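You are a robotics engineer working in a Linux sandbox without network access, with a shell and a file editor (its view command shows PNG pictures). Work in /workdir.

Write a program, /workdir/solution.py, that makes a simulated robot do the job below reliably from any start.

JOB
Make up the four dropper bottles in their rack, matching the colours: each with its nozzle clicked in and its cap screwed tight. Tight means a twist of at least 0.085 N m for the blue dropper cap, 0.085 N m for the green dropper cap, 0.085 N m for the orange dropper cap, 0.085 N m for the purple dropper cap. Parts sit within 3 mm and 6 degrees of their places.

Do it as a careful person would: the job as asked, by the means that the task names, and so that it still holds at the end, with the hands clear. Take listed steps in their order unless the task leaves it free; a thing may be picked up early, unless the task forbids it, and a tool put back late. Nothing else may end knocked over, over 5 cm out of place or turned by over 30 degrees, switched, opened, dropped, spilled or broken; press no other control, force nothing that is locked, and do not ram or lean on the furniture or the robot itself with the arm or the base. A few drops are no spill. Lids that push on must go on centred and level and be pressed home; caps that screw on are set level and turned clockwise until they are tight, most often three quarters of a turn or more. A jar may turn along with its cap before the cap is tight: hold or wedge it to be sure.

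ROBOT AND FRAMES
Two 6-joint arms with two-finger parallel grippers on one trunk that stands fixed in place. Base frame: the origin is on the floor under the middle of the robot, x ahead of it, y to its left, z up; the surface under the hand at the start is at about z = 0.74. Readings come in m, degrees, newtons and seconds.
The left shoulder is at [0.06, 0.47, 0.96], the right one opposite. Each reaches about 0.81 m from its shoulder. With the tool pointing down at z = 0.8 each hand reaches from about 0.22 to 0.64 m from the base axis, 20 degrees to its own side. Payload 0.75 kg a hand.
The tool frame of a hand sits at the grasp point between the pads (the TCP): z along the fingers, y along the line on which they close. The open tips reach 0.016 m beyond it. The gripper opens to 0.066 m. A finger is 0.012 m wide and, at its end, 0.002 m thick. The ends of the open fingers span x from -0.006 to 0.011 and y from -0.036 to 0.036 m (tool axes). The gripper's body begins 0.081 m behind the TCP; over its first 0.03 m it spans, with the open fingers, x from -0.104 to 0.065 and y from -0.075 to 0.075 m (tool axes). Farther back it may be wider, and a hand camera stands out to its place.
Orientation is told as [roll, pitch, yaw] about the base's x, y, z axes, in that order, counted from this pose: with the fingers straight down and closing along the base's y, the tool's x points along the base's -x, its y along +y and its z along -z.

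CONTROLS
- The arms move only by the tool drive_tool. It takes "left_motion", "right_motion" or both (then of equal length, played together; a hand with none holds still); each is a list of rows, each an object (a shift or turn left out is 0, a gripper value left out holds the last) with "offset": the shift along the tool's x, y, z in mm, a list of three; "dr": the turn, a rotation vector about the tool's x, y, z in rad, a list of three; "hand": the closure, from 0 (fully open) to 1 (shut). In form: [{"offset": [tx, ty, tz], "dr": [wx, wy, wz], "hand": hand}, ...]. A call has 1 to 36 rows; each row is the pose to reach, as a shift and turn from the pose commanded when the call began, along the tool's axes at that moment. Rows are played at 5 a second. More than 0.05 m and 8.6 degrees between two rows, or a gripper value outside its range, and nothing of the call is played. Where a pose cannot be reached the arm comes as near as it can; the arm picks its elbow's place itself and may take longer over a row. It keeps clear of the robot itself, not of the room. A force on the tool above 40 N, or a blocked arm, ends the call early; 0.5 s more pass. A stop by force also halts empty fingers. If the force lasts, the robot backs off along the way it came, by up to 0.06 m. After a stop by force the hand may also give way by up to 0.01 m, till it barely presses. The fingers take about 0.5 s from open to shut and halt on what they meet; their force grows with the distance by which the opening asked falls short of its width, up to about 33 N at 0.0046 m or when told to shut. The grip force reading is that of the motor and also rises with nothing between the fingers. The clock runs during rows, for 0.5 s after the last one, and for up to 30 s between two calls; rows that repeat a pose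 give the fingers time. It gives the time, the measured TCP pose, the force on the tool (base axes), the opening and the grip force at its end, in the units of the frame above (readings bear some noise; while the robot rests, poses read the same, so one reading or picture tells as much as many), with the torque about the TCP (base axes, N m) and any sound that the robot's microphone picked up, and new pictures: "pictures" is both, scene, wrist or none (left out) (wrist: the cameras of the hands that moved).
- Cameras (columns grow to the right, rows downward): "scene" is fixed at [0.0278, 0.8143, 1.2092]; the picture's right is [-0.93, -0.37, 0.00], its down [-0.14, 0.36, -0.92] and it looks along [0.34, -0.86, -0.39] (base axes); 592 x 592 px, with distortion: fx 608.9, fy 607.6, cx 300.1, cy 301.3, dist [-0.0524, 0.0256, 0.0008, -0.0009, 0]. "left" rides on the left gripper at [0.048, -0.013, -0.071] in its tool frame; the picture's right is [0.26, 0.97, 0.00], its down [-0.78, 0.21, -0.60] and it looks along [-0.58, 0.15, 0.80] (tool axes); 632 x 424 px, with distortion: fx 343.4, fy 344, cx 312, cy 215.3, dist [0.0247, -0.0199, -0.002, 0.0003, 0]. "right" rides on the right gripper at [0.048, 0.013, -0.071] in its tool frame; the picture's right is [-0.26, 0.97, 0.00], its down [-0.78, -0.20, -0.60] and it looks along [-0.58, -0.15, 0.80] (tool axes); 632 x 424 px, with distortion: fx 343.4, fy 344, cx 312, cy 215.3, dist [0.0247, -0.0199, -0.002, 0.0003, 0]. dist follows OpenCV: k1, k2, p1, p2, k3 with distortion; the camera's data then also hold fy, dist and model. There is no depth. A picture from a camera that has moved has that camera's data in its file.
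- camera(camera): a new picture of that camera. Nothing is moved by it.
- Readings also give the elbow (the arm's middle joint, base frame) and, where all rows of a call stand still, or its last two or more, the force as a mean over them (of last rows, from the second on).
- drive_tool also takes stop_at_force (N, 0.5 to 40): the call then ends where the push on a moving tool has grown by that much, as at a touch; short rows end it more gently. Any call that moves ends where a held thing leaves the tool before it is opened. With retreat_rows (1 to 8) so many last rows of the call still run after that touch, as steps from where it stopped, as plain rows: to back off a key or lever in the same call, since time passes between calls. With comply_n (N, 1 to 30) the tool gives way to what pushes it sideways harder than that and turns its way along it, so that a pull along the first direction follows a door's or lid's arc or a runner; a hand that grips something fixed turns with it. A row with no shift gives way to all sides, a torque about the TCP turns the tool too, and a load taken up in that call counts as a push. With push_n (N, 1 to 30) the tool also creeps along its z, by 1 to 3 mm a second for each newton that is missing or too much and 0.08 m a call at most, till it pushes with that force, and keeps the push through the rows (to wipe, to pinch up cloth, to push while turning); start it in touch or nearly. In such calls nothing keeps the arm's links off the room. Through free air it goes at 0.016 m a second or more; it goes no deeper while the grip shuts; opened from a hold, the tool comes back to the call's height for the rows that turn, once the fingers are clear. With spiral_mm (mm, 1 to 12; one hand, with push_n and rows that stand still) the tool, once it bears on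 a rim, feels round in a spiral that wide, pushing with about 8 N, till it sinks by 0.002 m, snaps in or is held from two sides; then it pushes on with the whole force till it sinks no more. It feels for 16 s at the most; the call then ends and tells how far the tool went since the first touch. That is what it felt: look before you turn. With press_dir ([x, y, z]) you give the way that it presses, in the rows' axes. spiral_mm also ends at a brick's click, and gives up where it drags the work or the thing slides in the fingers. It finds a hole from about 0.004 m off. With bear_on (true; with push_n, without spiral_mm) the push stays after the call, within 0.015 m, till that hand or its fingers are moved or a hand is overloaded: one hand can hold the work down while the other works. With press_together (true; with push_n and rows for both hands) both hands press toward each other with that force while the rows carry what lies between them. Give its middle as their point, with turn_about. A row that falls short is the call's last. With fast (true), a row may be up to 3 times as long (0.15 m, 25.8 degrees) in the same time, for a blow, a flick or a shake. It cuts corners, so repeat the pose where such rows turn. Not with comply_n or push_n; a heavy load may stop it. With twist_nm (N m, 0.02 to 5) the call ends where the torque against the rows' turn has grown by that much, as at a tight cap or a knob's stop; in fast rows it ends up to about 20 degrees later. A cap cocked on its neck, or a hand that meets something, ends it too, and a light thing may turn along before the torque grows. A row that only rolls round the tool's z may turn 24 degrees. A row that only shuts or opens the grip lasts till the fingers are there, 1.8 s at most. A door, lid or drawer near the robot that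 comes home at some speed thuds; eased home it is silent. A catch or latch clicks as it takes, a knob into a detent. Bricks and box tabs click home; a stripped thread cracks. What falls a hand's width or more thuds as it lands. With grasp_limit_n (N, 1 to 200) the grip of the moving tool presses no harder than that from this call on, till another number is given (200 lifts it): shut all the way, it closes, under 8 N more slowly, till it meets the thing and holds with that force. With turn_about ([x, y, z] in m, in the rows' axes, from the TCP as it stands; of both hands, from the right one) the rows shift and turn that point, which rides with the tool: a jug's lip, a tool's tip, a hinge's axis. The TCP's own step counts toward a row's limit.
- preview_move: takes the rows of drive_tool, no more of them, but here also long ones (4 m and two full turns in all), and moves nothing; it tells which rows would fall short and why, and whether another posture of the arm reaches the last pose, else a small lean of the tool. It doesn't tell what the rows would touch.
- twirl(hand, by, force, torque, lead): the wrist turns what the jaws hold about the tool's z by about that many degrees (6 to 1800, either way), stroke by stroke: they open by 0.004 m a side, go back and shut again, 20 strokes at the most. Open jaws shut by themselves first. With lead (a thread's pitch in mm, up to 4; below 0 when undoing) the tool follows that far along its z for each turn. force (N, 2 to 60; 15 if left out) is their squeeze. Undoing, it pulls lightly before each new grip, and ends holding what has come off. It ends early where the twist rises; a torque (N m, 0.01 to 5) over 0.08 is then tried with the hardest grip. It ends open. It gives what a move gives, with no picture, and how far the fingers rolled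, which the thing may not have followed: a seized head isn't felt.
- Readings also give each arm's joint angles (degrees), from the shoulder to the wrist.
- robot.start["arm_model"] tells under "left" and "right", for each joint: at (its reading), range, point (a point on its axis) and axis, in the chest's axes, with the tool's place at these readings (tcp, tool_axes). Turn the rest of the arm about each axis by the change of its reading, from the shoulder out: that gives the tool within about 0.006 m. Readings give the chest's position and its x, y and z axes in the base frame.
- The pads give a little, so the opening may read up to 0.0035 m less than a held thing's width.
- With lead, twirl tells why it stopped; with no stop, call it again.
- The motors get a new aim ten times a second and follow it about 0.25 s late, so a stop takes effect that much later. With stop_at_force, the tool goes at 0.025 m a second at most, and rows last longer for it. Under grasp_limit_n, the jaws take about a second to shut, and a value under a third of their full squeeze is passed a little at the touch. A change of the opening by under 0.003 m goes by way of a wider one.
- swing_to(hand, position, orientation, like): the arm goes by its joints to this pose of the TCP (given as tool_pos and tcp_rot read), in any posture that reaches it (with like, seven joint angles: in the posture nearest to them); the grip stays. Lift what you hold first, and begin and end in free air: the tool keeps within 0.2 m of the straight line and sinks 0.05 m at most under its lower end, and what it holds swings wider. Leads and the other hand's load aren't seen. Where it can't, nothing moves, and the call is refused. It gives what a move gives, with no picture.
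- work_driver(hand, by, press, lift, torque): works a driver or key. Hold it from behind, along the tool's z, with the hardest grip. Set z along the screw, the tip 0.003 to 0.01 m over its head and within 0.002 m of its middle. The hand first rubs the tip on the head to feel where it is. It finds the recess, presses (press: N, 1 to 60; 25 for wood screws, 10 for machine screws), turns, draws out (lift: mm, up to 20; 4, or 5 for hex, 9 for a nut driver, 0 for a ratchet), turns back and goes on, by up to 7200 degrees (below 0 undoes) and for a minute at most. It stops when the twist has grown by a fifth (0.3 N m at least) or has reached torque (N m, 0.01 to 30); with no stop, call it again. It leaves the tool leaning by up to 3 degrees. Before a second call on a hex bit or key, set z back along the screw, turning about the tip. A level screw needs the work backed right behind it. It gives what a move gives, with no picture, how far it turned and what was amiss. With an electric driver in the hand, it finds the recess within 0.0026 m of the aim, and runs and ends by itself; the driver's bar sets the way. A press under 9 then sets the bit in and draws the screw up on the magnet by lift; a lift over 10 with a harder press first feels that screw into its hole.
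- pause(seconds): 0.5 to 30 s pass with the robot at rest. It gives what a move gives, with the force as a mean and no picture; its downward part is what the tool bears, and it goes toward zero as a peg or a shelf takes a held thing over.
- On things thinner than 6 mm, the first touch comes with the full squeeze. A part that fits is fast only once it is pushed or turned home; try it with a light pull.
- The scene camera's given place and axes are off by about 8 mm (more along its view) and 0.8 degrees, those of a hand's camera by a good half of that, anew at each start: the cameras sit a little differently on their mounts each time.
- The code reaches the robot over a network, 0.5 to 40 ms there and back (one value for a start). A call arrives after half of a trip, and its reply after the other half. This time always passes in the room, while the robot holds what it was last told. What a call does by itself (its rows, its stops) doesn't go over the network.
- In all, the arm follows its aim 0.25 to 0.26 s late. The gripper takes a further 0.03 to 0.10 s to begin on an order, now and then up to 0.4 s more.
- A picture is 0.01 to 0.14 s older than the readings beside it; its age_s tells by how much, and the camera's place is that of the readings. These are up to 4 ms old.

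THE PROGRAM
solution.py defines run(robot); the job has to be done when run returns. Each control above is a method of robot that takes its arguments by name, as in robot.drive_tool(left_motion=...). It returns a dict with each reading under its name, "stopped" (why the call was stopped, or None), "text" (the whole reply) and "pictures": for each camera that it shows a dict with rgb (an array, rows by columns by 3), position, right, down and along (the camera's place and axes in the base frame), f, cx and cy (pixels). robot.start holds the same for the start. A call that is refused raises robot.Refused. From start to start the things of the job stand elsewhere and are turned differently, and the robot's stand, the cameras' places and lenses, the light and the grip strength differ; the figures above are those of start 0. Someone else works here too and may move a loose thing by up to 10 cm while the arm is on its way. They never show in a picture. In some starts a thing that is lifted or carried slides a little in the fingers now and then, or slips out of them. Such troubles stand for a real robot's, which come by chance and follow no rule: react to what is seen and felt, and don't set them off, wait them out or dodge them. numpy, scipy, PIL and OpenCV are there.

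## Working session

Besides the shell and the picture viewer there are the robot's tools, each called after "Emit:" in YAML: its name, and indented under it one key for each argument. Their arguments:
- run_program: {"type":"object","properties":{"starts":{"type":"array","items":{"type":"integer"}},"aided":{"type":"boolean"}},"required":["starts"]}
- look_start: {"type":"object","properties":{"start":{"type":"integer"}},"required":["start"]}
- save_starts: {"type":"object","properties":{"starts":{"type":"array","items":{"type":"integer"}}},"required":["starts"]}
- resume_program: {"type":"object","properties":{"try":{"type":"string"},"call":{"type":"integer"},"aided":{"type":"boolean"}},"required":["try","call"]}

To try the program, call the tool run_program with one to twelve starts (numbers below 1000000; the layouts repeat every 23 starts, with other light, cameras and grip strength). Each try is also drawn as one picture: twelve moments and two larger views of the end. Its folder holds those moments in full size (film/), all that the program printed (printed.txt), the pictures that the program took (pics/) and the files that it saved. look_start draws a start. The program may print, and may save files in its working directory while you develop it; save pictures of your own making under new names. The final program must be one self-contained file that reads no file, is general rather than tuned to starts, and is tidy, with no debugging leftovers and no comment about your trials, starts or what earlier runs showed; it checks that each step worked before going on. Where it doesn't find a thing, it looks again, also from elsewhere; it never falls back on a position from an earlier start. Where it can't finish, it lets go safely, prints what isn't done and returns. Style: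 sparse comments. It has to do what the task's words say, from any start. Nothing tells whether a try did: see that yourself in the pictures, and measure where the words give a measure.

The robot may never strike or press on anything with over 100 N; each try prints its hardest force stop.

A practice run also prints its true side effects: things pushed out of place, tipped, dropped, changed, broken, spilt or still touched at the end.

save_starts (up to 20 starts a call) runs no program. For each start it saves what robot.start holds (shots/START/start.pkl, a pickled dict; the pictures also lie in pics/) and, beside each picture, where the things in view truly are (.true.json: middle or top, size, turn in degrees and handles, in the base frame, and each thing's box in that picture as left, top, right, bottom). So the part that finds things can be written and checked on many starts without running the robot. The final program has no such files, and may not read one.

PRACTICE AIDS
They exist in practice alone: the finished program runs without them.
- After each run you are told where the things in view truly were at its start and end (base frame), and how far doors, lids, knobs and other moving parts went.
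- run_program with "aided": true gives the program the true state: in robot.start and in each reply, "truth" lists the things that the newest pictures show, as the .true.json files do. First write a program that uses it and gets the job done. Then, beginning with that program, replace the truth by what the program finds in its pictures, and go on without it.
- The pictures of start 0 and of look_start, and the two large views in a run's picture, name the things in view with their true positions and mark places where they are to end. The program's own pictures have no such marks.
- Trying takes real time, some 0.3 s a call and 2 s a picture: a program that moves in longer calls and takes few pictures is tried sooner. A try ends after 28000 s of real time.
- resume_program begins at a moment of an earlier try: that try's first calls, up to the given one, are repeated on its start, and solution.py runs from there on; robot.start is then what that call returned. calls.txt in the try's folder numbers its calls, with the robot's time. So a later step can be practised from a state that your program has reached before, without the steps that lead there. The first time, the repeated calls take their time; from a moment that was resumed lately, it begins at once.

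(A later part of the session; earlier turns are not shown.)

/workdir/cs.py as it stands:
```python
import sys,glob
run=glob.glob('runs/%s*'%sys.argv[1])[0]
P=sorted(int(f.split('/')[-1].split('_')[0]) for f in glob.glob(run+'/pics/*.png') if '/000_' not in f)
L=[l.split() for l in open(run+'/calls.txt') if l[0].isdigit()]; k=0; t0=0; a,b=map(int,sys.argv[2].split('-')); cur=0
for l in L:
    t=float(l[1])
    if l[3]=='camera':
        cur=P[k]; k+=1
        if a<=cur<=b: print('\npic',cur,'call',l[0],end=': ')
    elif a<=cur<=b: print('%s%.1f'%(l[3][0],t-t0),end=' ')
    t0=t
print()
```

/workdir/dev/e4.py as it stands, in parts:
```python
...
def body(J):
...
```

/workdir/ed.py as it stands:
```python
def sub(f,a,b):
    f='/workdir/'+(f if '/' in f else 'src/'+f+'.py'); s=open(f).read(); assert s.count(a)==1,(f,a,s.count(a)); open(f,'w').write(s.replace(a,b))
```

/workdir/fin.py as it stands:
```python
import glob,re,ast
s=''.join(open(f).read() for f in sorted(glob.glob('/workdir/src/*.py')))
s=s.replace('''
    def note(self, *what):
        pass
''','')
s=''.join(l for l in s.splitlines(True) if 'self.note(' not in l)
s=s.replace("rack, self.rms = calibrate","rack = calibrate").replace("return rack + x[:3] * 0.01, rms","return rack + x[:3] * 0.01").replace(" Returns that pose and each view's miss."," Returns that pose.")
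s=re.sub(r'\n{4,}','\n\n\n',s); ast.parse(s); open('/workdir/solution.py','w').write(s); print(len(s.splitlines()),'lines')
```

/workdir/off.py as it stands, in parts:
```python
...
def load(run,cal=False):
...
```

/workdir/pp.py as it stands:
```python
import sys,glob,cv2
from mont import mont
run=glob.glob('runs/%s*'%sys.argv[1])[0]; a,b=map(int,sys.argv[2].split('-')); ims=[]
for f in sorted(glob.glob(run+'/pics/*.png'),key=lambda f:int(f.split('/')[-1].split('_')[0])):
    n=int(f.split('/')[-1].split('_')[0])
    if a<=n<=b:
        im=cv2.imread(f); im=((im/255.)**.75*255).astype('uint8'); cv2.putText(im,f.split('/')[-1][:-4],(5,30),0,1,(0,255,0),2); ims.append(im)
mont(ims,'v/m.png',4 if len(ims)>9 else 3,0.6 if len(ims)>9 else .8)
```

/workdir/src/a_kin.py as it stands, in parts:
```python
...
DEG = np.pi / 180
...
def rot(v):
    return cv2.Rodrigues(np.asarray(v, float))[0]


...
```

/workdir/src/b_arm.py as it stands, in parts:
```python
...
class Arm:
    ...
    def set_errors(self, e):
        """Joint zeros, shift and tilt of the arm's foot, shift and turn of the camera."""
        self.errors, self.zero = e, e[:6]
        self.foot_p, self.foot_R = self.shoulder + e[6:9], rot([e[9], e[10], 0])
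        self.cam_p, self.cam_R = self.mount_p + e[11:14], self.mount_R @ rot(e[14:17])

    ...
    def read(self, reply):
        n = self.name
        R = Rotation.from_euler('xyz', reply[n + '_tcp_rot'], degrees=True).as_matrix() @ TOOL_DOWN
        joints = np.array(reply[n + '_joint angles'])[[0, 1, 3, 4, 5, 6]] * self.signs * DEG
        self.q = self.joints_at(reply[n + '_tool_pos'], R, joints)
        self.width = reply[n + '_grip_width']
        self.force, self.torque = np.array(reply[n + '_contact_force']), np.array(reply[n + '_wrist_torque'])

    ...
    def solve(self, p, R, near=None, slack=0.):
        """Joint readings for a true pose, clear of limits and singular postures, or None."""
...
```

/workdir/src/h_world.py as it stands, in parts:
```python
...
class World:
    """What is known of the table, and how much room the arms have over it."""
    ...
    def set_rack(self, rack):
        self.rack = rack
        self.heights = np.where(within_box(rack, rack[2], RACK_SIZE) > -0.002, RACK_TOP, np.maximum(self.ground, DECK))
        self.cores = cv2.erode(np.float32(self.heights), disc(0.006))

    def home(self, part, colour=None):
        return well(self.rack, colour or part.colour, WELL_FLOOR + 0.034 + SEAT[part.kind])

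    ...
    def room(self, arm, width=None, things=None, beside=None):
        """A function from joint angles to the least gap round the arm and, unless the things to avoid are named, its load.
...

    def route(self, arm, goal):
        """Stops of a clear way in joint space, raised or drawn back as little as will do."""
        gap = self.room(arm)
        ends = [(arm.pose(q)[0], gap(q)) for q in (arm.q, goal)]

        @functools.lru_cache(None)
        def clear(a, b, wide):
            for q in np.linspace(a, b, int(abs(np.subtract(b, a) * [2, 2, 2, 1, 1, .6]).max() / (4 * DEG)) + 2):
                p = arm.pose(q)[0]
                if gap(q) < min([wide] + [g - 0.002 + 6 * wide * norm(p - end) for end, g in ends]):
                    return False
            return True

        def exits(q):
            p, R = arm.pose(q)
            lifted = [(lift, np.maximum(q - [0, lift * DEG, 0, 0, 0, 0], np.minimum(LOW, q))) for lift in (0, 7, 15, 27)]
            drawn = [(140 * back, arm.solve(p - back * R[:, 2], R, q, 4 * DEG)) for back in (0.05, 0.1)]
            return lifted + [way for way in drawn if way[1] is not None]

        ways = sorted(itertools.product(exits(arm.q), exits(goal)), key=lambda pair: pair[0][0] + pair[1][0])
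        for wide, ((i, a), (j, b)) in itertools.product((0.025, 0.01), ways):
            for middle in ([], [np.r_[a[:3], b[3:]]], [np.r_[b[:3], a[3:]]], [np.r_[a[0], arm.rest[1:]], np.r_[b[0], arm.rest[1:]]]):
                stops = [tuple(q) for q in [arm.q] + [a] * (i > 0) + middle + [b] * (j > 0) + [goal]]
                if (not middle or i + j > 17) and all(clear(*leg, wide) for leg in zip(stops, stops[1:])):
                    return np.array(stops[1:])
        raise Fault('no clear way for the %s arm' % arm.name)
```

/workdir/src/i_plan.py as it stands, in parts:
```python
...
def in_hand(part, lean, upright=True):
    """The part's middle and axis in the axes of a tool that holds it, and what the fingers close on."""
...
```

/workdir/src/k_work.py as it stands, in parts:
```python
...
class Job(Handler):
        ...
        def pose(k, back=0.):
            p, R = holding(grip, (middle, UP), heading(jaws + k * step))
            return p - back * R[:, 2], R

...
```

```bash
cd /workdir && cat > t81.py <<'E'
from off import *
np.set_printoptions(precision=1)
rng=np.random.default_rng(0)
for run in('055_start12002','056_start15024'):
    e0,e1,ql,qr,ground,rack=pickle.load(open('v/%s.pkl'%run,'rb')); L.set_errors(e0); Rr.set_errors(e1); W=World([L,Rr]); W.ground=ground; W.set_rack(rack)
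    for b in W.bottles: b.p=W.home(b); b.top=W.parts['cap',b.colour]; b.lost=False
    b=W.bottles[0]; L.width,Rr.width=.048,.0207
    for lean in(0,12,29):
        g=in_hand(b,lean); b.p,b.axis,b.arm,Rr.held=g.p,g.axis,Rr,b; out=[]
        for k in range(10):
            p,R=L.pose(ql); L.q=L.solve(p+rng.normal(0,.003,3)-[0,0,.003],R,ql,4*DEG); p,R=Rr.pose(qr); Rr.q=Rr.solve(p+rng.normal(0,.003,3),R,qr,4*DEG)
            try: n=len(W.route(L,L.rest))
            except Fault: n=0
            gap=W.room(L); out.append((n,round(gap(L.q)*1e3),round(min(gap(x) for x in np.linspace(L.q,L.rest,80))*1e3)))
        print(run,lean,out)
E
python t81.py
```

```text
055_start12002 0 [(4, 7, 6), (3, 7, 5), (3, 9, 6), (2, 12, 10), (2, 5, 4), (2, 7, 6), (2, 12, 10), (2, 2, 1), (2, 5, 4), (4, 13, 12)]
055_start12002 12 [(2, 8, 6), (2, 10, 8), (2, 10, 7), (1, 17, 15), (1, 19, 15), (1, 14, 11), (0, 6, 4), (2, 9, 7), (1, 16, 12), (2, 8, 6)]
055_start12002 29 [(1, 18, 14), (1, 22, 17), (1, 19, 13), (1, 24, 19), (1, 18, 14), (1, 18, 14), (1, 13, 9), (1, 18, 14), (1, 16, 12), (1, 20, 18)]
056_start15024 0 [(2, 12, 9), (1, 21, 19), (1, 17, 14), (1, 18, 15), (2, 11, 8), (1, 18, 17), (1, 16, 12), (1, 15, 12), (2, 6, 4), (1, 15, 15)]
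056_start15024 12 [(2, 10, 6), (1, 20, 18), (1, 17, 13), (1, 19, 19), (1, 18, 18), (2, 16, 15), (1, 14, 11), (4, 11, 11), (1, 16, 12), (1, 19, 18)]
056_start15024 29 [(1, 16, 12), (1, 19, 16), (1, 19, 14), (1, 21, 21), (1, 19, 14), (1, 15, 11), (1, 18, 14), (1, 18, 15), (1, 14, 14), (1, 17, 12)]
```

```bash
cd /workdir && cat > t81.py <<'E'
from off import *
import inspect,textwrap
src=open('src/h_world.py').read(); body=textwrap.dedent(src[src.index('    def route'):]); ns=dict(globals()); exec(body.replace('(0.05, 0.1)','(0.025, 0.05, 0.1)'),ns); route2=ns['route']
rng=np.random.default_rng(1)
for run in('055_start12002','056_start15024'):
    e0,e1,ql,qr,ground,rack=pickle.load(open('v/%s.pkl'%run,'rb')); L.set_errors(e0); Rr.set_errors(e1); W=World([L,Rr]); W.ground=ground; W.set_rack(rack)
    for b in W.bottles: b.p=W.home(b); b.top=W.parts['cap',b.colour]; b.lost=False
    b=W.bottles[0]; L.width,Rr.width=.048,.0207
    for lean in(0,6,12,18,29):
        g=in_hand(b,lean); b.p,b.axis,b.arm,Rr.held=g.p,g.axis,Rr,b; out=[]
        for k in range(30):
            p,R=L.pose(ql); L.q=L.solve(p+rng.normal(0,.004,3)-[0,0,.005],R@rot(rng.normal(0,.02,3)),ql,4*DEG); p,R=Rr.pose(qr); Rr.q=Rr.solve(p+rng.normal(0,.003,3),R,qr,4*DEG); o=[]
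            for f in(World.route,route2):
                try: o.append(len(f(W,L,L.rest)))
                except Fault: o.append(0)
            out.append(o)
        print(run,lean,(np.array(out)==0).sum(0))
E
time python t81.py
```

```text
055_start12002 0 [0 0]
055_start12002 6 [1 0]
055_start12002 12 [10  1]
055_start12002 18 [3 0]
055_start12002 29 [0 0]
056_start15024 0 [7 4]
056_start15024 6 [4 2]
056_start15024 12 [3 1]
056_start15024 18 [2 1]
056_start15024 29 [1 0]
real	0m17.055s
user	0m17.075s
sys	0m0.048s
```

```bash
cd /workdir && sed -i "s/'(0.025, 0.05, 0.1)'/'(0.015, 0.03, 0.06, 0.1)'/" t81.py && python t81.py
```

```text
055_start12002 0 [0 0]
055_start12002 6 [1 0]
055_start12002 12 [10  0]
055_start12002 18 [3 0]
055_start12002 29 [0 0]
056_start15024 0 [7 0]
056_start15024 6 [4 0]
056_start15024 12 [3 0]
056_start15024 18 [2 0]
056_start15024 29 [1 0]
```

```bash
cd /workdir && python - <<'E'
from ed import sub
sub('h_world','drawn = [(140 * back, arm.solve(p - back * R[:, 2], R, q, 4 * DEG)) for back in (0.05, 0.1)]','drawn = [(7 + 70 * back, arm.solve(p - back * R[:, 2], R, q, 4 * DEG)) for back in (0.015, 0.03, 0.06, 0.1)]')
E
python t81.py | tr '\n' ' '; python fin.py && cp solution.py old/final_c.py && diff old/final_b.py solution.py; python -c "
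for l,b in zip((19,5,3,0,9,12, 13,20,2,7,10,17, 21,11,14,15,16,18, 22,4,6,8,1),range(21000,99000,1000)):
    print(b+(l-b)%23,end=', ')"
```

```text
055_start12002 0 [0 0] 055_start12002 6 [0 0] 055_start12002 12 [0 0] 055_start12002 18 [0 0] 055_start12002 29 [0 0] 056_start15024 0 [0 0] 056_start15024 6 [0 0] 056_start15024 12 [0 0] 056_start15024 18 [0 0] 056_start15024 29 [0 0] 1882 lines
1072c1072
<             drawn = [(140 * back, arm.solve(p - back * R[:, 2], R, q, 4 * DEG)) for back in (0.05, 0.1)]
---
>             drawn = [(7 + 70 * back, arm.solve(p - back * R[:, 2], R, q, 4 * DEG)) for back in (0.015, 0.03, 0.06, 0.1)]
21018, 22016, 23003, 24012, 25010, 26002, 27015, 28011, 29005, 30022, 31014, 32010, 33003, 34005, 35020, 36010, 37000, 38014, 39007, 40001, 41015, 42006, 43011, 
```

Emit:
run_program:
  starts: [21018,22016,23003,24012,25010,26002]

```text
start 21018: the program ran to its end; ended at 1417 s after 1284 calls; force stops 0; side effects: none; picture: runs/058_start21018/film.png
truly, at the start (base frame, m): dropper rack middle [0.433, 0.028, 0.751], turned 58.0 degrees; blue dropper bottle middle [0.568, 0.385, 0.774], turned 169.0 degrees; green dropper bottle middle [0.552, 0.255, 0.774], turned 138.0 degrees; orange dropper bottle middle [0.389, 0.182, 0.774], turned -71.0 degrees; purple dropper bottle middle [0.321, 0.183, 0.774], turned 98.0 degrees; blue dropper nozzle middle [0.309, -0.083, 0.752], turned 38.0 degrees; blue dropper cap middle [0.436, -0.133, 0.758], turned -152.0 degrees; green dropper nozzle middle [0.39, -0.325, 0.756], turned -151.0 degrees; green dropper cap middle [0.358, -0.124, 0.758], turned -101.0 degrees; orange dropper nozzle middle [0.273, -0.206, 0.752], turned -124.0 degrees; orange dropper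 cap middle [0.488, -0.119, 0.758], turned 101.0 degrees; purple dropper nozzle middle [0.294, -0.32, 0.752], turned 79.0 degrees; purple dropper cap middle [0.368, -0.418, 0.758], turned -74.0 degrees; job tray middle [0.425, -0.273, 0.748], turned -90.0 degrees
truly, at the end (base frame, m): dropper rack middle [0.433, 0.028, 0.751], turned 58.0 degrees; blue dropper bottle middle [0.384, -0.044, 0.78], turned 10.0 degrees; green dropper bottle middle [0.415, 0.005, 0.78], turned 21.0 degrees; orange dropper bottle middle [0.447, 0.054, 0.78], turned 127.0 degrees; purple dropper bottle middle [0.477, 0.103, 0.78], turned -31.0 degrees; blue dropper cap middle [0.384, -0.044, 0.82], turned 19.0 degrees; green dropper cap middle [0.415, 0.005, 0.821], turned 119.0 degrees; orange dropper cap middle [0.447, 0.054, 0.82], turned 177.0 degrees; purple dropper cap middle [0.477, 0.103, 0.82], turned 93.0 degrees; job tray middle [0.423, 0.333, 0.746], turned -90.0 degrees
All four bottles are made up.

start 22016: the program ran to its end; ended at 1234 s after 1125 calls; force stops 0; side effects: none; picture: runs/058_start22016/film.png
truly, at the start (base frame, m): dropper rack middle [0.449, 0.012, 0.751], turned -158.0 degrees; blue dropper bottle middle [0.392, 0.282, 0.778], turned -18.0 degrees; green dropper bottle middle [0.593, 0.203, 0.774], turned -53.0 degrees; orange dropper bottle middle [0.506, 0.404, 0.774], turned -98.0 degrees; purple dropper bottle middle [0.461, 0.185, 0.778], turned 107.0 degrees; blue dropper nozzle middle [0.575, -0.17, 0.752], turned 95.0 degrees; blue dropper cap middle [0.356, -0.146, 0.758], turned -89.0 degrees; green dropper nozzle middle [0.428, -0.503, 0.752], turned 140.0 degrees; green dropper cap middle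 [0.608, -0.071, 0.758], turned 6.0 degrees; orange dropper nozzle middle [0.467, -0.355, 0.756], turned 39.0 degrees; orange dropper cap middle [0.413, -0.157, 0.758], turned 158.0 degrees; purple dropper nozzle middle [0.564, -0.087, 0.752], turned -167.0 degrees; purple dropper cap middle [0.479, -0.105, 0.758], turned -146.0 degrees; job tray middle [0.475, -0.323, 0.748], turned -90.0 degrees; job tray middle [0.437, 0.211, 0.746], turned -93.0 degrees; leaflet middle [0.738, -0.036, 0.873], turned -89.0 degrees
truly, at the end (base frame, m): dropper rack middle [0.449, 0.012, 0.751], turned -158.0 degrees; blue dropper bottle middle [0.53, 0.043, 0.78], turned 71.0 degrees; green dropper bottle middle [0.476, 0.021, 0.78], turned -157.0 degrees; orange dropper bottle middle [0.423, -0.002, 0.78], turned -165.0 degrees; purple dropper bottle middle [0.37, -0.023, 0.78], turned -20.0 degrees; blue dropper cap middle [0.53, 0.043, 0.82], turned 103.0 degrees; green dropper cap middle [0.476, 0.021, 0.82], turned 175.0 degrees; orange dropper cap middle [0.423, -0.002, 0.82], turned 26.0 degrees; purple dropper cap middle [0.37, -0.023, 0.82], turned 4.0 degrees; job tray middle [0.475, -0.323, 0.748], turned -90.0 degrees
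All four bottles are made up.

start 23003: the program ran to its end; ended at 1545 s after 1390 calls; force stops 0; side effects: none; picture: runs/058_start23003/film.png
truly, at the start (base frame, m): dropper rack middle [0.567, 0.083, 0.751], turned -62.0 degrees; blue dropper bottle middle [0.449, 0.2, 0.774], turned 176.0 degrees; green dropper bottle middle [0.356, 0.044, 0.774], turned 169.0 degrees; orange dropper bottle middle [0.653, 0.407, 0.774], turned 121.0 degrees; purple dropper bottle middle [0.429, 0.435, 0.778], turned 151.0 degrees; blue dropper nozzle middle [0.522, -0.331, 0.752], turned -97.0 degrees; blue dropper cap middle [0.394, -0.175, 0.758], turned 158.0 degrees; green dropper nozzle middle [0.461, -0.374, 0.752], turned 129.0 degrees; green dropper cap middle [0.51, -0.388, 0.758], turned -90.0 degrees; orange dropper nozzle middle [0.457, -0.241, 0.756], turned -101.0 degrees; orange dropper cap middle [0.43, 0.086, 0.758], turned -24.0 degrees; purple dropper nozzle middle [0.654, -0.209, 0.752], turned 138.0 degrees; purple dropper cap middle [0.606, -0.18, 0.762], turned -94.0 degrees; job tray middle [0.489, 0.384, 0.746], turned -99.0 degrees; job tray middle [0.525, -0.223, 0.748], turned -90.0 degrees
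truly, at the end (base frame, m): dropper rack middle [0.568, 0.083, 0.751], turned -62.0 degrees; blue dropper bottle middle [0.528, 0.161, 0.78], turned 95.0 degrees; green dropper bottle middle [0.556, 0.11, 0.78], turned 84.0 degrees; orange dropper bottle middle [0.582, 0.058, 0.78], turned -60.0 degrees; purple dropper bottle middle [0.61, 0.007, 0.78], turned -48.0 degrees; blue dropper cap middle [0.528, 0.161, 0.82], turned 52.0 degrees; green dropper cap middle [0.556, 0.11, 0.82], turned 135.0 degrees; orange dropper cap middle [0.582, 0.058, 0.82], turned 87.0 degrees; purple dropper cap middle [0.61, 0.007, 0.82], turned -139.0 degrees; job tray middle [0.489, 0.384, 0.746], turned -99.0 degrees
All four bottles are made up.

start 24012: the program ran to its end; ended at 1297 s after 1173 calls; force stops 0; side effects: none; picture: runs/058_start24012/film.png
truly, at the start (base frame, m): dropper rack middle [0.437, 0.019, 0.751], turned -90.0 degrees; blue dropper bottle middle [0.449, 0.397, 0.778], turned -154.0 degrees; green dropper bottle middle [0.281, 0.125, 0.774], turned 116.0 degrees; orange dropper bottle middle [0.408, 0.351, 0.778], turned -125.0 degrees; purple dropper bottle middle [0.513, 0.022, 0.774], turned -50.0 degrees; blue dropper nozzle middle [0.501, 0.07, 0.752], turned -162.0 degrees; blue dropper cap middle [0.352, -0.438, 0.758], turned -111.0 degrees; green dropper nozzle middle [0.313, -0.037, 0.752], turned -161.0 degrees; green dropper cap middle [0.551, -0.207, 0.758], turned -13.0 degrees; orange dropper nozzle middle [0.299, -0.139, 0.752], turned 22.0 degrees; orange dropper cap middle [0.316, 0.023, 0.758], turned -99.0 degrees; purple dropper nozzle middle [0.508, -0.071, 0.752], turned 35.0 degrees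; purple dropper cap middle [0.551, -0.073, 0.758], turned -86.0 degrees; job tray middle [0.409, -0.291, 0.748], turned -88.0 degrees; leaflet middle [0.687, 0.007, 0.873], turned -88.0 degrees; job tray middle [0.422, 0.329, 0.746], turned -111.0 degrees
truly, at the end (base frame, m): dropper rack middle [0.437, 0.019, 0.751], turned -90.0 degrees; blue dropper bottle middle [0.439, 0.106, 0.78], turned 91.0 degrees; green dropper bottle middle [0.439, 0.048, 0.78], turned 22.0 degrees; orange dropper bottle middle [0.439, -0.011, 0.78], turned -28.0 degrees; purple dropper bottle middle [0.439, -0.068, 0.78], turned -154.0 degrees; blue dropper cap middle [0.439, 0.106, 0.82], turned 161.0 degrees; green dropper cap middle [0.439, 0.048, 0.82], turned 164.0 degrees; orange dropper cap middle [0.439, -0.011, 0.82], turned 78.0 degrees; purple dropper cap middle [0.439, -0.068, 0.82], turned 99.0 degrees; job tray middle [0.422, 0.329, 0.746], turned -111.0 degrees; job tray middle [0.409, -0.291, 0.748], turned -88.0 degrees
All four bottles are made up.

start 25010: the program ran to its end; ended at 1240 s after 1123 calls; force stops 0; side effects: none; picture: runs/058_start25010/film.png
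truly, at the start (base frame, m): dropper rack middle [0.297, 0.122, 0.751], turned 85.0 degrees; blue dropper bottle middle [0.412, 0.245, 0.774], turned -139.0 degrees; green dropper bottle middle [0.388, 0.393, 0.778], turned 15.0 degrees; orange dropper bottle middle [0.526, 0.155, 0.774], turned 106.0 degrees; purple dropper bottle middle [0.311, 0.282, 0.774], turned 28.0 degrees; blue dropper nozzle middle [0.541, 0.088, 0.752], turned 82.0 degrees; blue dropper cap middle [0.48, -0.044, 0.758], turned 157.0 degrees; green dropper nozzle middle [0.354, -0.21, 0.756], turned 69.0 degrees; green dropper cap middle [0.503, 0.211, 0.758], turned 121.0 degrees; orange dropper nozzle middle [0.464, 0.114, 0.752], turned 44.0 degrees; orange dropper cap middle [0.302, -0.109, 0.762], turned -8.0 degrees; purple dropper nozzle middle [0.526, 0.051, 0.752], turned 57.0 degrees; purple dropper cap middle [0.443, -0.274, 0.762], turned -21.0 degrees; job tray middle [0.368, -0.193, 0.748], turned -90.0 degrees; job tray middle [0.425, 0.397, 0.746], turned -90.0 degrees; leaflet middle [0.693, 0.13, 0.873], turned -92.0 degrees
truly, at the end (base frame, m): dropper rack middle [0.296, 0.122, 0.751], turned 85.0 degrees; blue dropper bottle middle [0.287, 0.035, 0.78], turned 102.0 degrees; green dropper bottle middle [0.292, 0.093, 0.78], turned -57.0 degrees; orange dropper bottle middle [0.297, 0.151, 0.78], turned -23.0 degrees; purple dropper bottle middle [0.302, 0.209, 0.78], turned -67.0 degrees; blue dropper cap middle [0.287, 0.035, 0.82], turned -1.0 degrees; green dropper cap middle [0.292, 0.093, 0.82], turned -25.0 degrees; orange dropper cap middle [0.297, 0.151, 0.82], turned -11.0 degrees; purple dropper cap middle [0.302, 0.209, 0.82], turned -40.0 degrees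; job tray middle [0.425, 0.397, 0.746], turned -90.0 degrees; face cloth middle [0.558, -0.658, 0.759], its own corners [[0.604, -0.758, 0.743], [0.611, -0.622, 0.746], [0.521, -0.53, 0.743], [0.482, -0.71, 0.744]], 32% lying open
All four bottles are made up.

start 26002: the program ran to its end; ended at 1198 s after 1104 calls; force stops 0; side effects: none; picture: runs/058_start26002/film.png
truly, at the start (base frame, m): dropper rack middle [0.314, 0.247, 0.751], turned -75.0 degrees; blue dropper bottle middle [0.258, 0.48, 0.774], turned -84.0 degrees; green dropper bottle middle [0.541, 0.175, 0.774], turned -160.0 degrees; orange dropper bottle middle [0.427, 0.22, 0.774], turned -174.0 degrees; purple dropper bottle middle [0.381, 0.406, 0.778], turned 136.0 degrees; blue dropper nozzle middle [0.518, 0.113, 0.752], turned 125.0 degrees; blue dropper cap middle [0.441, -0.248, 0.758], turned 13.0 degrees; green dropper nozzle middle [0.451, -0.005, 0.756], turned 84.0 degrees; green dropper cap middle [0.533, -0.036, 0.762], turned -17.0 degrees; orange dropper nozzle middle [0.412, -0.099, 0.756], turned 43.0 degrees; orange dropper cap middle [0.382, 0.082, 0.758], turned 96.0 degrees; purple dropper nozzle middle [0.302, 0.045, 0.752], turned -24.0 degrees; purple dropper cap middle [0.526, -0.161, 0.762], turned -14.0 degrees; job tray middle [0.441, -0.078, 0.748], turned -93.0 degrees; leaflet middle [0.693, 0.256, 0.873], turned -92.0 degrees
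truly, at the end (base frame, m): dropper rack middle [0.314, 0.247, 0.751], turned -75.0 degrees; blue dropper bottle middle [0.293, 0.331, 0.78], turned -145.0 degrees; green dropper bottle middle [0.308, 0.276, 0.78], turned 145.0 degrees; orange dropper bottle middle [0.324, 0.22, 0.78], turned 139.0 degrees; purple dropper bottle middle [0.339, 0.164, 0.78], turned 30.0 degrees; blue dropper cap middle [0.293, 0.331, 0.82], turned -40.0 degrees; green dropper cap middle [0.308, 0.276, 0.821], turned -50.0 degrees; orange dropper cap middle [0.324, 0.22, 0.82], turned -22.0 degrees; purple dropper cap middle [0.339, 0.164, 0.821], turned -73.0 degrees; job tray middle [0.443, 0.491, 0.746], turned -87.0 degrees; face cloth middle [0.558, -0.558, 0.759], its own corners [[0.604, -0.658, 0.743], [0.611, -0.522, 0.746], [0.521, -0.43, 0.743], [0.482, -0.61, 0.744]], 32% lying open
All four bottles are made up.
```

```bash
cd /workdir && cmp solution.py old/final_c.py && echo same && ls -d runs/05[5-9]* runs/06* 2>/dev/null
```

```text
same
runs/055_start10021
runs/055_start11012
runs/055_start12002
runs/055_start7003
runs/055_start8018
runs/055_start9008
runs/056_start13022
runs/056_start14029
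runs/056_start15024
runs/056_start16014
runs/056_start17028
runs/056_start18010
runs/058_start21018
runs/058_start22016
runs/058_start23003
runs/058_start24012
runs/058_start25010
runs/058_start26002
```

Emit:
run_program:
  starts: [27015,28011,29005,30022,31014,32010]

```text
start 27015: the program ran to its end; ended at 1245 s after 1179 calls; force stops 0; side effects: none; picture: runs/059_start27015/film.png
truly, at the start (base frame, m): dropper rack middle [0.459, 0.17, 0.751], turned -98.0 degrees; blue dropper bottle middle [0.542, 0.217, 0.774], turned 153.0 degrees; green dropper bottle middle [0.375, 0.173, 0.774], turned -6.0 degrees; orange dropper bottle middle [0.345, 0.23, 0.774], turned 52.0 degrees; purple dropper bottle middle [0.514, 0.615, 0.774], turned -97.0 degrees; blue dropper nozzle middle [0.355, 0.071, 0.752], turned 71.0 degrees; blue dropper cap middle [0.433, -0.282, 0.758], turned -159.0 degrees; green dropper nozzle middle [0.606, -0.139, 0.752], turned -76.0 degrees; green dropper cap middle [0.601, -0.278, 0.758], turned 85.0 degrees; orange dropper nozzle middle [0.317, -0.002, 0.752], turned -14.0 degrees; orange dropper cap middle [0.389, -0.045, 0.762], turned -131.0 degrees; purple dropper nozzle middle [0.299, 0.119, 0.752], turned -56.0 degrees; job tray middle [0.475, -0.123, 0.748], turned -90.0 degrees; job tray middle [0.48, 0.424, 0.746], turned -90.0 degrees; leaflet middle [0.74, 0.145, 0.873], turned -97.0 degrees
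truly, at the end (base frame, m): dropper rack middle [0.459, 0.17, 0.751], turned -98.0 degrees; blue dropper bottle middle [0.473, 0.257, 0.78], turned 87.0 degrees; green dropper bottle middle [0.465, 0.199, 0.78], turned -58.0 degrees; orange dropper bottle middle [0.457, 0.141, 0.78], turned -15.0 degrees; purple dropper bottle middle [0.449, 0.084, 0.78], turned 95.0 degrees; blue dropper cap middle [0.473, 0.257, 0.82], turned 134.0 degrees; green dropper cap middle [0.465, 0.199, 0.82], turned 25.0 degrees; orange dropper cap middle [0.457, 0.141, 0.82], turned 89.0 degrees; purple dropper cap middle [0.449, 0.084, 0.82], turned -84.0 degrees; job tray middle [0.48, 0.424, 0.746], turned -90.0 degrees
All four bottles are made up.

start 28011: the program ran to its end; ended at 1593 s after 1392 calls; force stops 0; side effects: none; picture: runs/059_start28011/film.png
truly, at the start (base frame, m): dropper rack middle [0.494, -0.061, 0.751], turned 178.0 degrees; blue dropper bottle middle [0.525, 0.423, 0.778], turned 155.0 degrees; green dropper bottle middle [0.424, 0.06, 0.774], turned -149.0 degrees; orange dropper bottle middle [0.474, 0.173, 0.774], turned -76.0 degrees; purple dropper bottle middle [0.304, 0.183, 0.774], turned 150.0 degrees; blue dropper nozzle middle [0.389, 0.131, 0.752], turned 46.0 degrees; blue dropper cap middle [0.66, -0.163, 0.758], turned -13.0 degrees; green dropper nozzle middle [0.492, -0.151, 0.75], turned 76.0 degrees; green dropper cap middle [0.401, 0.227, 0.758], turned -129.0 degrees; orange dropper nozzle middle [0.314, 0.074, 0.752], turned 47.0 degrees; orange dropper cap middle [0.511, 0.075, 0.758], turned -174.0 degrees; purple dropper cap middle [0.31, -0.165, 0.758], turned -174.0 degrees; job tray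 middle [0.492, -0.22, 0.748], turned -89.0 degrees; job tray middle [0.465, 0.387, 0.746], turned -81.0 degrees; leaflet middle [0.734, 0.128, 0.873], turned -91.0 degrees
truly, at the end (base frame, m): dropper rack middle [0.494, -0.061, 0.751], turned 178.0 degrees; blue dropper bottle middle [0.581, -0.066, 0.78], turned 54.0 degrees; green dropper bottle middle [0.524, -0.064, 0.78], turned 124.0 degrees; orange dropper bottle middle [0.464, -0.063, 0.78], turned 77.0 degrees; purple dropper bottle middle [0.407, -0.061, 0.78], turned -110.0 degrees; blue dropper nozzle middle [0.583, -0.066, 0.822], turned 17.0 degrees; blue dropper cap middle [0.66, -0.163, 0.758], turned -13.0 degrees; green dropper cap middle [0.524, -0.064, 0.82], turned 8.0 degrees; orange dropper cap middle [0.464, -0.063, 0.82], turned -120.0 degrees; purple dropper cap middle [0.407, -0.061, 0.821], turned 58.0 degrees; job tray middle [0.465, 0.387, 0.746], turned -81.0 degrees
Trying again: the right arm stopped: stopped in row 2 (right hand): the held thing left the tool; the commanded pose is now the measured one.
Trying again: no way to take hold of a part.
Trying again: no way to take hold of a part.
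Trying again: no way to take hold of a part.
Trying again: no way to take hold of a part.
Trying again: no way to take hold of a part.
Trying again: no way to take hold of a part.
Not done: the blue bottle is not in its well; the blue nozzle is not clicked in; the blue cap is not screwed tight.

start 29005: the program ran to its end; ended at 1395 s after 1280 calls; force stops 0; side effects: none; picture: runs/059_start29005/film.png
truly, at the start (base frame, m): dropper rack middle [0.511, 0.009, 0.751], turned -126.0 degrees; blue dropper bottle middle [0.314, 0.121, 0.774], turned 147.0 degrees; green dropper bottle middle [0.503, 0.158, 0.774], turned 167.0 degrees; orange dropper bottle middle [0.317, 0.258, 0.774], turned -159.0 degrees; purple dropper bottle middle [0.607, 0.349, 0.774], turned -128.0 degrees; blue dropper nozzle middle [0.343, -0.333, 0.752], turned 164.0 degrees; blue dropper cap middle [0.348, -0.244, 0.758], turned -131.0 degrees; green dropper nozzle middle [0.462, -0.411, 0.752], turned -96.0 degrees; green dropper cap middle [0.478, -0.294, 0.762], turned -119.0 degrees; orange dropper nozzle middle [0.335, -0.039, 0.752], turned 178.0 degrees; orange dropper cap middle [0.517, -0.303, 0.762], turned -83.0 degrees; purple dropper nozzle middle [0.549, -0.436, 0.752], turned -74.0 degrees; purple dropper cap middle [0.583, -0.271, 0.762], turned -59.0 degrees; job tray middle [0.505, -0.267, 0.748], turned -93.0 degrees; job tray middle [0.475, 0.297, 0.746], turned -90.0 degrees
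truly, at the end (base frame, m): dropper rack middle [0.512, 0.009, 0.751], turned -127.0 degrees; blue dropper bottle middle [0.566, 0.078, 0.78], turned -131.0 degrees; green dropper bottle middle [0.531, 0.031, 0.78], turned -49.0 degrees; orange dropper bottle middle [0.497, -0.016, 0.78], turned -92.0 degrees; purple dropper bottle middle [0.462, -0.063, 0.78], turned 101.0 degrees; blue dropper cap middle [0.566, 0.078, 0.82], turned 77.0 degrees; green dropper cap middle [0.531, 0.031, 0.82], turned -9.0 degrees; orange dropper cap middle [0.497, -0.016, 0.82], turned 109.0 degrees; purple dropper cap middle [0.462, -0.063, 0.82], turned 144.0 degrees
All four bottles are made up.

start 30022: the program ran to its end; ended at 1287 s after 1168 calls; force stops 0; side effects: none; picture: runs/059_start30022/film.png
truly, at the start (base frame, m): dropper rack middle [0.414, 0.062, 0.751], turned -40.0 degrees; blue dropper bottle middle [0.357, 0.235, 0.774], turned 56.0 degrees; green dropper bottle middle [0.423, 0.258, 0.774], turned -82.0 degrees; orange dropper bottle middle [0.573, 0.161, 0.774], turned 19.0 degrees; purple dropper bottle middle [0.603, 0.231, 0.774], turned 176.0 degrees; blue dropper nozzle middle [0.417, -0.319, 0.752], turned 60.0 degrees; blue dropper cap middle [0.477, -0.164, 0.762], turned -56.0 degrees; green dropper nozzle middle [0.502, -0.079, 0.756], turned -118.0 degrees; green dropper cap middle [0.567, 0.031, 0.758], turned 34.0 degrees; orange dropper nozzle middle [0.559, 0.103, 0.752], turned -62.0 degrees; orange dropper cap middle [0.509, -0.33, 0.758], turned 102.0 degrees; purple dropper nozzle middle [0.303, -0.067, 0.752], turned 69.0 degrees; purple dropper cap middle [0.314, -0.22, 0.758], turned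 56.0 degrees; job tray middle [0.481, -0.168, 0.748], turned -90.0 degrees
truly, at the end (base frame, m): dropper rack middle [0.414, 0.062, 0.751], turned -40.0 degrees; blue dropper bottle middle [0.349, 0.119, 0.78], turned -70.0 degrees; green dropper bottle middle [0.394, 0.082, 0.78], turned 173.0 degrees; orange dropper bottle middle [0.438, 0.045, 0.78], turned 174.0 degrees; purple dropper bottle middle [0.482, 0.008, 0.78], turned 10.0 degrees; blue dropper cap middle [0.349, 0.119, 0.821], turned 163.0 degrees; green dropper cap middle [0.394, 0.082, 0.82], turned 163.0 degrees; orange dropper cap middle [0.438, 0.045, 0.82], turned -94.0 degrees; purple dropper cap middle [0.482, 0.008, 0.82], turned 38.0 degrees; job tray middle [0.474, 0.447, 0.746], turned -77.0 degrees
All four bottles are made up.

start 31014: the program ran to its end; ended at 1422 s after 1319 calls; force stops 0; side effects: none; picture: runs/059_start31014/film.png
truly, at the start (base frame, m): dropper rack middle [0.486, 0.0, 0.751], turned -40.0 degrees; blue dropper bottle middle [0.31, 0.056, 0.774], turned -50.0 degrees; green dropper bottle middle [0.609, 0.304, 0.774], turned -71.0 degrees; orange dropper bottle middle [0.396, 0.194, 0.774], turned -109.0 degrees; purple dropper bottle middle [0.457, 0.172, 0.774], turned 129.0 degrees; blue dropper nozzle middle [0.601, -0.309, 0.752], turned 12.0 degrees; blue dropper cap middle [0.558, -0.157, 0.762], turned 48.0 degrees; green dropper nozzle middle [0.596, -0.125, 0.752], turned 3.0 degrees; green dropper cap middle [0.344, -0.155, 0.758], turned 18.0 degrees; orange dropper nozzle middle [0.587, 0.13, 0.752], turned -32.0 degrees; orange dropper cap middle [0.536, -0.362, 0.758], turned 42.0 degrees; purple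 dropper nozzle middle [0.671, -0.305, 0.752], turned 112.0 degrees; purple dropper cap middle [0.408, -0.235, 0.762], turned 91.0 degrees; job tray middle [0.475, -0.223, 0.748], turned -90.0 degrees; job tray middle [0.427, 0.371, 0.746], turned -73.0 degrees
truly, at the end (base frame, m): dropper rack middle [0.486, -0.001, 0.751], turned -40.0 degrees; blue dropper bottle middle [0.421, 0.056, 0.78], turned -155.0 degrees; green dropper bottle middle [0.466, 0.019, 0.78], turned 150.0 degrees; orange dropper bottle middle [0.509, -0.018, 0.78], turned 37.0 degrees; purple dropper bottle middle [0.554, -0.055, 0.78], turned 33.0 degrees; blue dropper cap middle [0.421, 0.056, 0.82], turned -102.0 degrees; green dropper cap middle [0.466, 0.019, 0.82], turned 48.0 degrees; orange dropper cap middle [0.509, -0.018, 0.82], turned -119.0 degrees; purple dropper cap middle [0.554, -0.055, 0.82], turned 56.0 degrees
All four bottles are made up.

start 32010: the program ran to its end; ended at 1424 s after 1315 calls; force stops 0; side effects: none; picture: runs/059_start32010/film.png
truly, at the start (base frame, m): dropper rack middle [0.498, 0.066, 0.751], turned -93.0 degrees; blue dropper bottle middle [0.345, 0.362, 0.778], turned 95.0 degrees; green dropper bottle middle [0.604, 0.316, 0.774], turned 24.0 degrees; orange dropper bottle middle [0.582, 0.199, 0.774], turned 26.0 degrees; purple dropper bottle middle [0.422, 0.349, 0.778], turned 42.0 degrees; blue dropper nozzle middle [0.568, 0.012, 0.752], turned -175.0 degrees; blue dropper cap middle [0.304, -0.308, 0.758], turned -34.0 degrees; green dropper nozzle middle [0.422, 0.003, 0.752], turned 156.0 degrees; green dropper cap middle [0.572, -0.033, 0.758], turned 140.0 degrees; orange dropper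 nozzle middle [0.333, -0.212, 0.752], turned -69.0 degrees; orange dropper cap middle [0.391, -0.256, 0.762], turned 61.0 degrees; purple dropper nozzle middle [0.459, -0.375, 0.752], turned 109.0 degrees; purple dropper cap middle [0.421, 0.053, 0.758], turned -129.0 degrees; job tray middle [0.475, -0.223, 0.748], turned -90.0 degrees; job tray middle [0.432, 0.37, 0.746], turned -85.0 degrees; leaflet middle [0.718, 0.015, 0.873], turned -90.0 degrees
truly, at the end (base frame, m): dropper rack middle [0.498, 0.065, 0.751], turned -93.0 degrees; blue dropper bottle middle [0.505, 0.152, 0.78], turned -67.0 degrees; green dropper bottle middle [0.502, 0.093, 0.78], turned 168.0 degrees; orange dropper bottle middle [0.499, 0.037, 0.78], turned -107.0 degrees; purple dropper bottle middle [0.495, -0.022, 0.78], turned 23.0 degrees; blue dropper cap middle [0.505, 0.152, 0.82], turned -23.0 degrees; green dropper cap middle [0.502, 0.093, 0.82], turned -112.0 degrees; orange dropper cap middle [0.499, 0.037, 0.82], turned -96.0 degrees; purple dropper cap middle [0.495, -0.022, 0.82], turned -9.0 degrees; job tray middle [0.43, 0.37, 0.746], turned -85.0 degrees
All four bottles are made up.
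```

```bash
cd /workdir && cmp solution.py old/final_c.py && r=059_start28011; python cs.py $r 130-2000 | awk '{print $2":"NF-4}' | tr '\n' ' '; echo; ls runs/$r/pics/*.png | sed 's/.*\///; s/.png//' | sort -n | tail -n +36 | tr '\n' ' '; python pp.py $r 330-640
```

```text
:-4 132:5 139:11 153:21 177:12 192:30 225:3 230:11 243:16 261:6 269:12 283:19 304:4 309:9 320:16 338:7 347:11 359:20 382:3 386:3 390:2 393:3 398:3 402:3 406:3 410:6 418:3 422:2 425:3 429:5 436:3 440:2 443:3 447:5 454:3 458:2 461:3 465:3 469:3 474:3 478:3 482:6 489:3 493:3 498:3 502:5 508:2 511:2 514:3 519:4 524:3 528:2 531:3 535:3 540:4 545:3 549:5 555:5 562:3 566:3 570:2 573:5 580:3 584:3 588:2 591:3 595:9 605:14 621:3 625:11 637:17 656:14 672:13 686:11 698:18 718:4 723:10 734:24 760:6 767:7 775:18 795:8 804:46 852:5 858:12 872:101 976:5 982:10 993:45 1041:3 1045:10 1056:7 1064:10 1075:22 1099:19 1119:15 1135:3 1139:16 1156:7 1165:12 1178:50 1230:19 1250:20 1271:3 1275:9 1285:6 1293:10 1304:25 1330:14 1345:21 1368:8 1377:3 1381:3 1385:2 1388:5 1394:3 1398:3 1402:2 1405:5 1412:3 1416:3 1420:2 1423:5 1429:3 1433:3 1437:2 1440:3 1444:3 1448:3 1452:3 1456:2 
139_left 153_left 177_right 192_right 225_right 230_right 243_right 261_right 269_left 283_left 304_left 309_left 320_left 338_left 347_right 359_right 382_right 386_right 390_right 393_right 398_right 402_right 406_right 410_right 418_left 422_left 425_left 429_left 436_right 440_right 443_right 447_right 454_left 458_left 461_left 465_left 469_left 474_left 478_left 482_left 489_right 493_right 498_right 502_right 508_left 511_left 514_left 519_left 524_right 528_right 531_right 535_right 540_right 545_right 549_right 555_right 562_right 566_right 570_right 573_right 580_right 584_right 588_right 591_right 595_right 605_right 621_right 625_right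 637_right 656_right 672_right 686_right 698_right 718_right 723_right 734_right 760_right 767_left 775_left 795_right 804_right 852_right 858_left 872_left 976_left 982_right 993_right 1041_right 1045_right 1056_right 1064_left 1075_right 1099_right 1119_right 1135_right 1139_right 1156_right 1165_left 1178_right 1230_right 1250_right 1271_right 1275_right 1285_right 1293_left 1304_right 1330_right 1345_right 1368_right 1377_right 1381_right 1385_right 1388_right 1394_right 1398_right 1402_right 1405_right 1412_right 1416_right 1420_right 1423_right 1429_right 1433_right 1437_right 1440_right 1444_right 1448_right 1452_right 1456_right 
```

View /workdir/v/m.png

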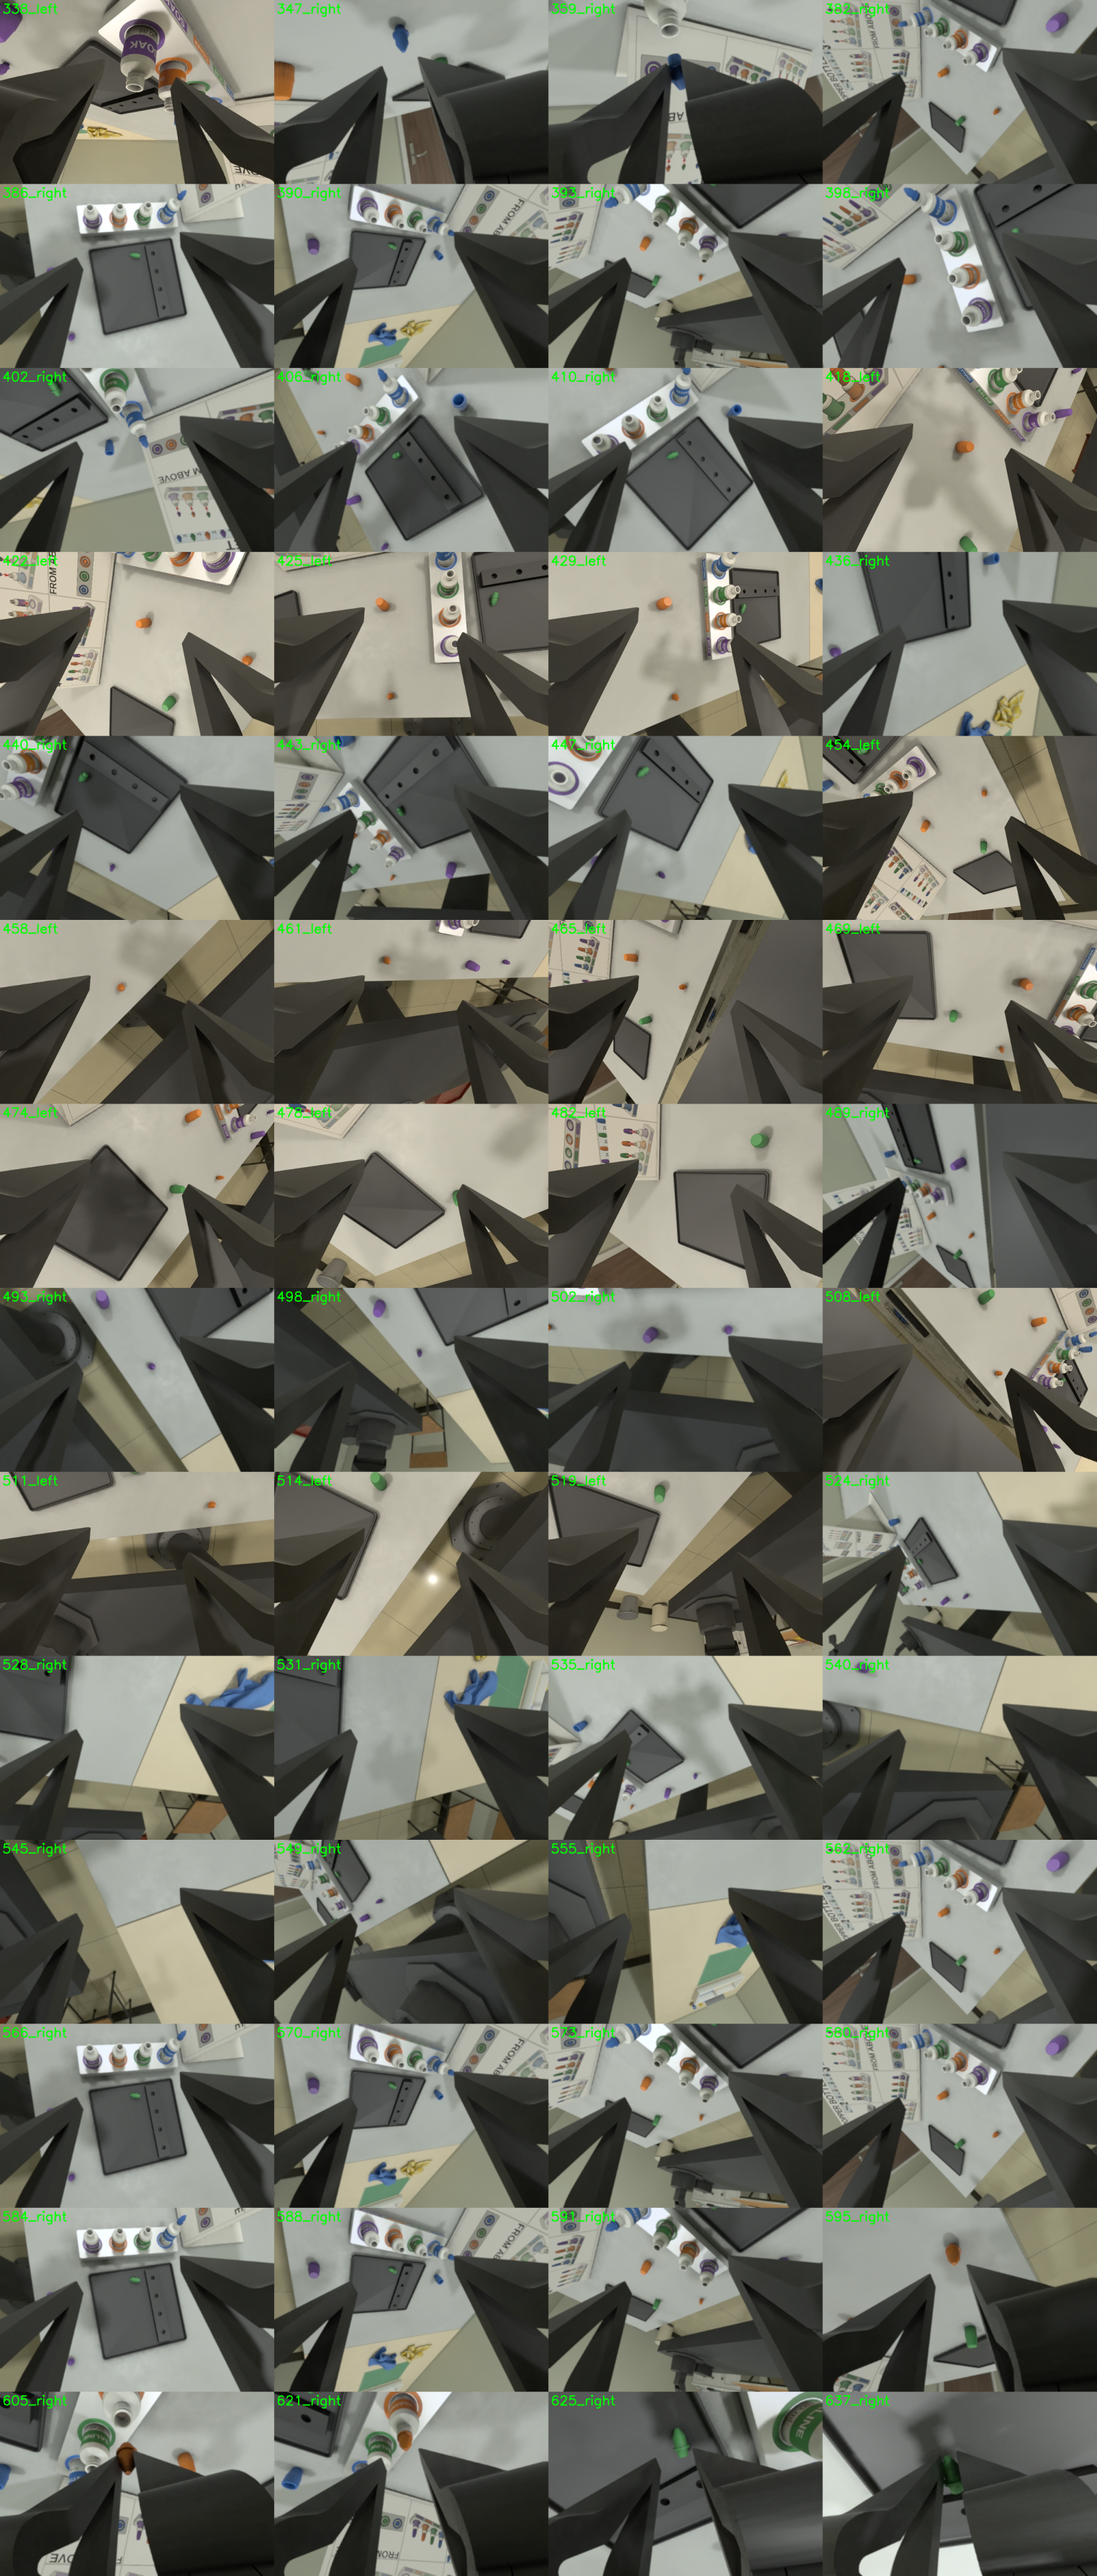

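Emit:
save_starts:
  starts: [28011]

```text
shots/28011: start.pkl, pics/000_scene.true.json, pics/000_right.true.json, pics/000_left.true.json
```

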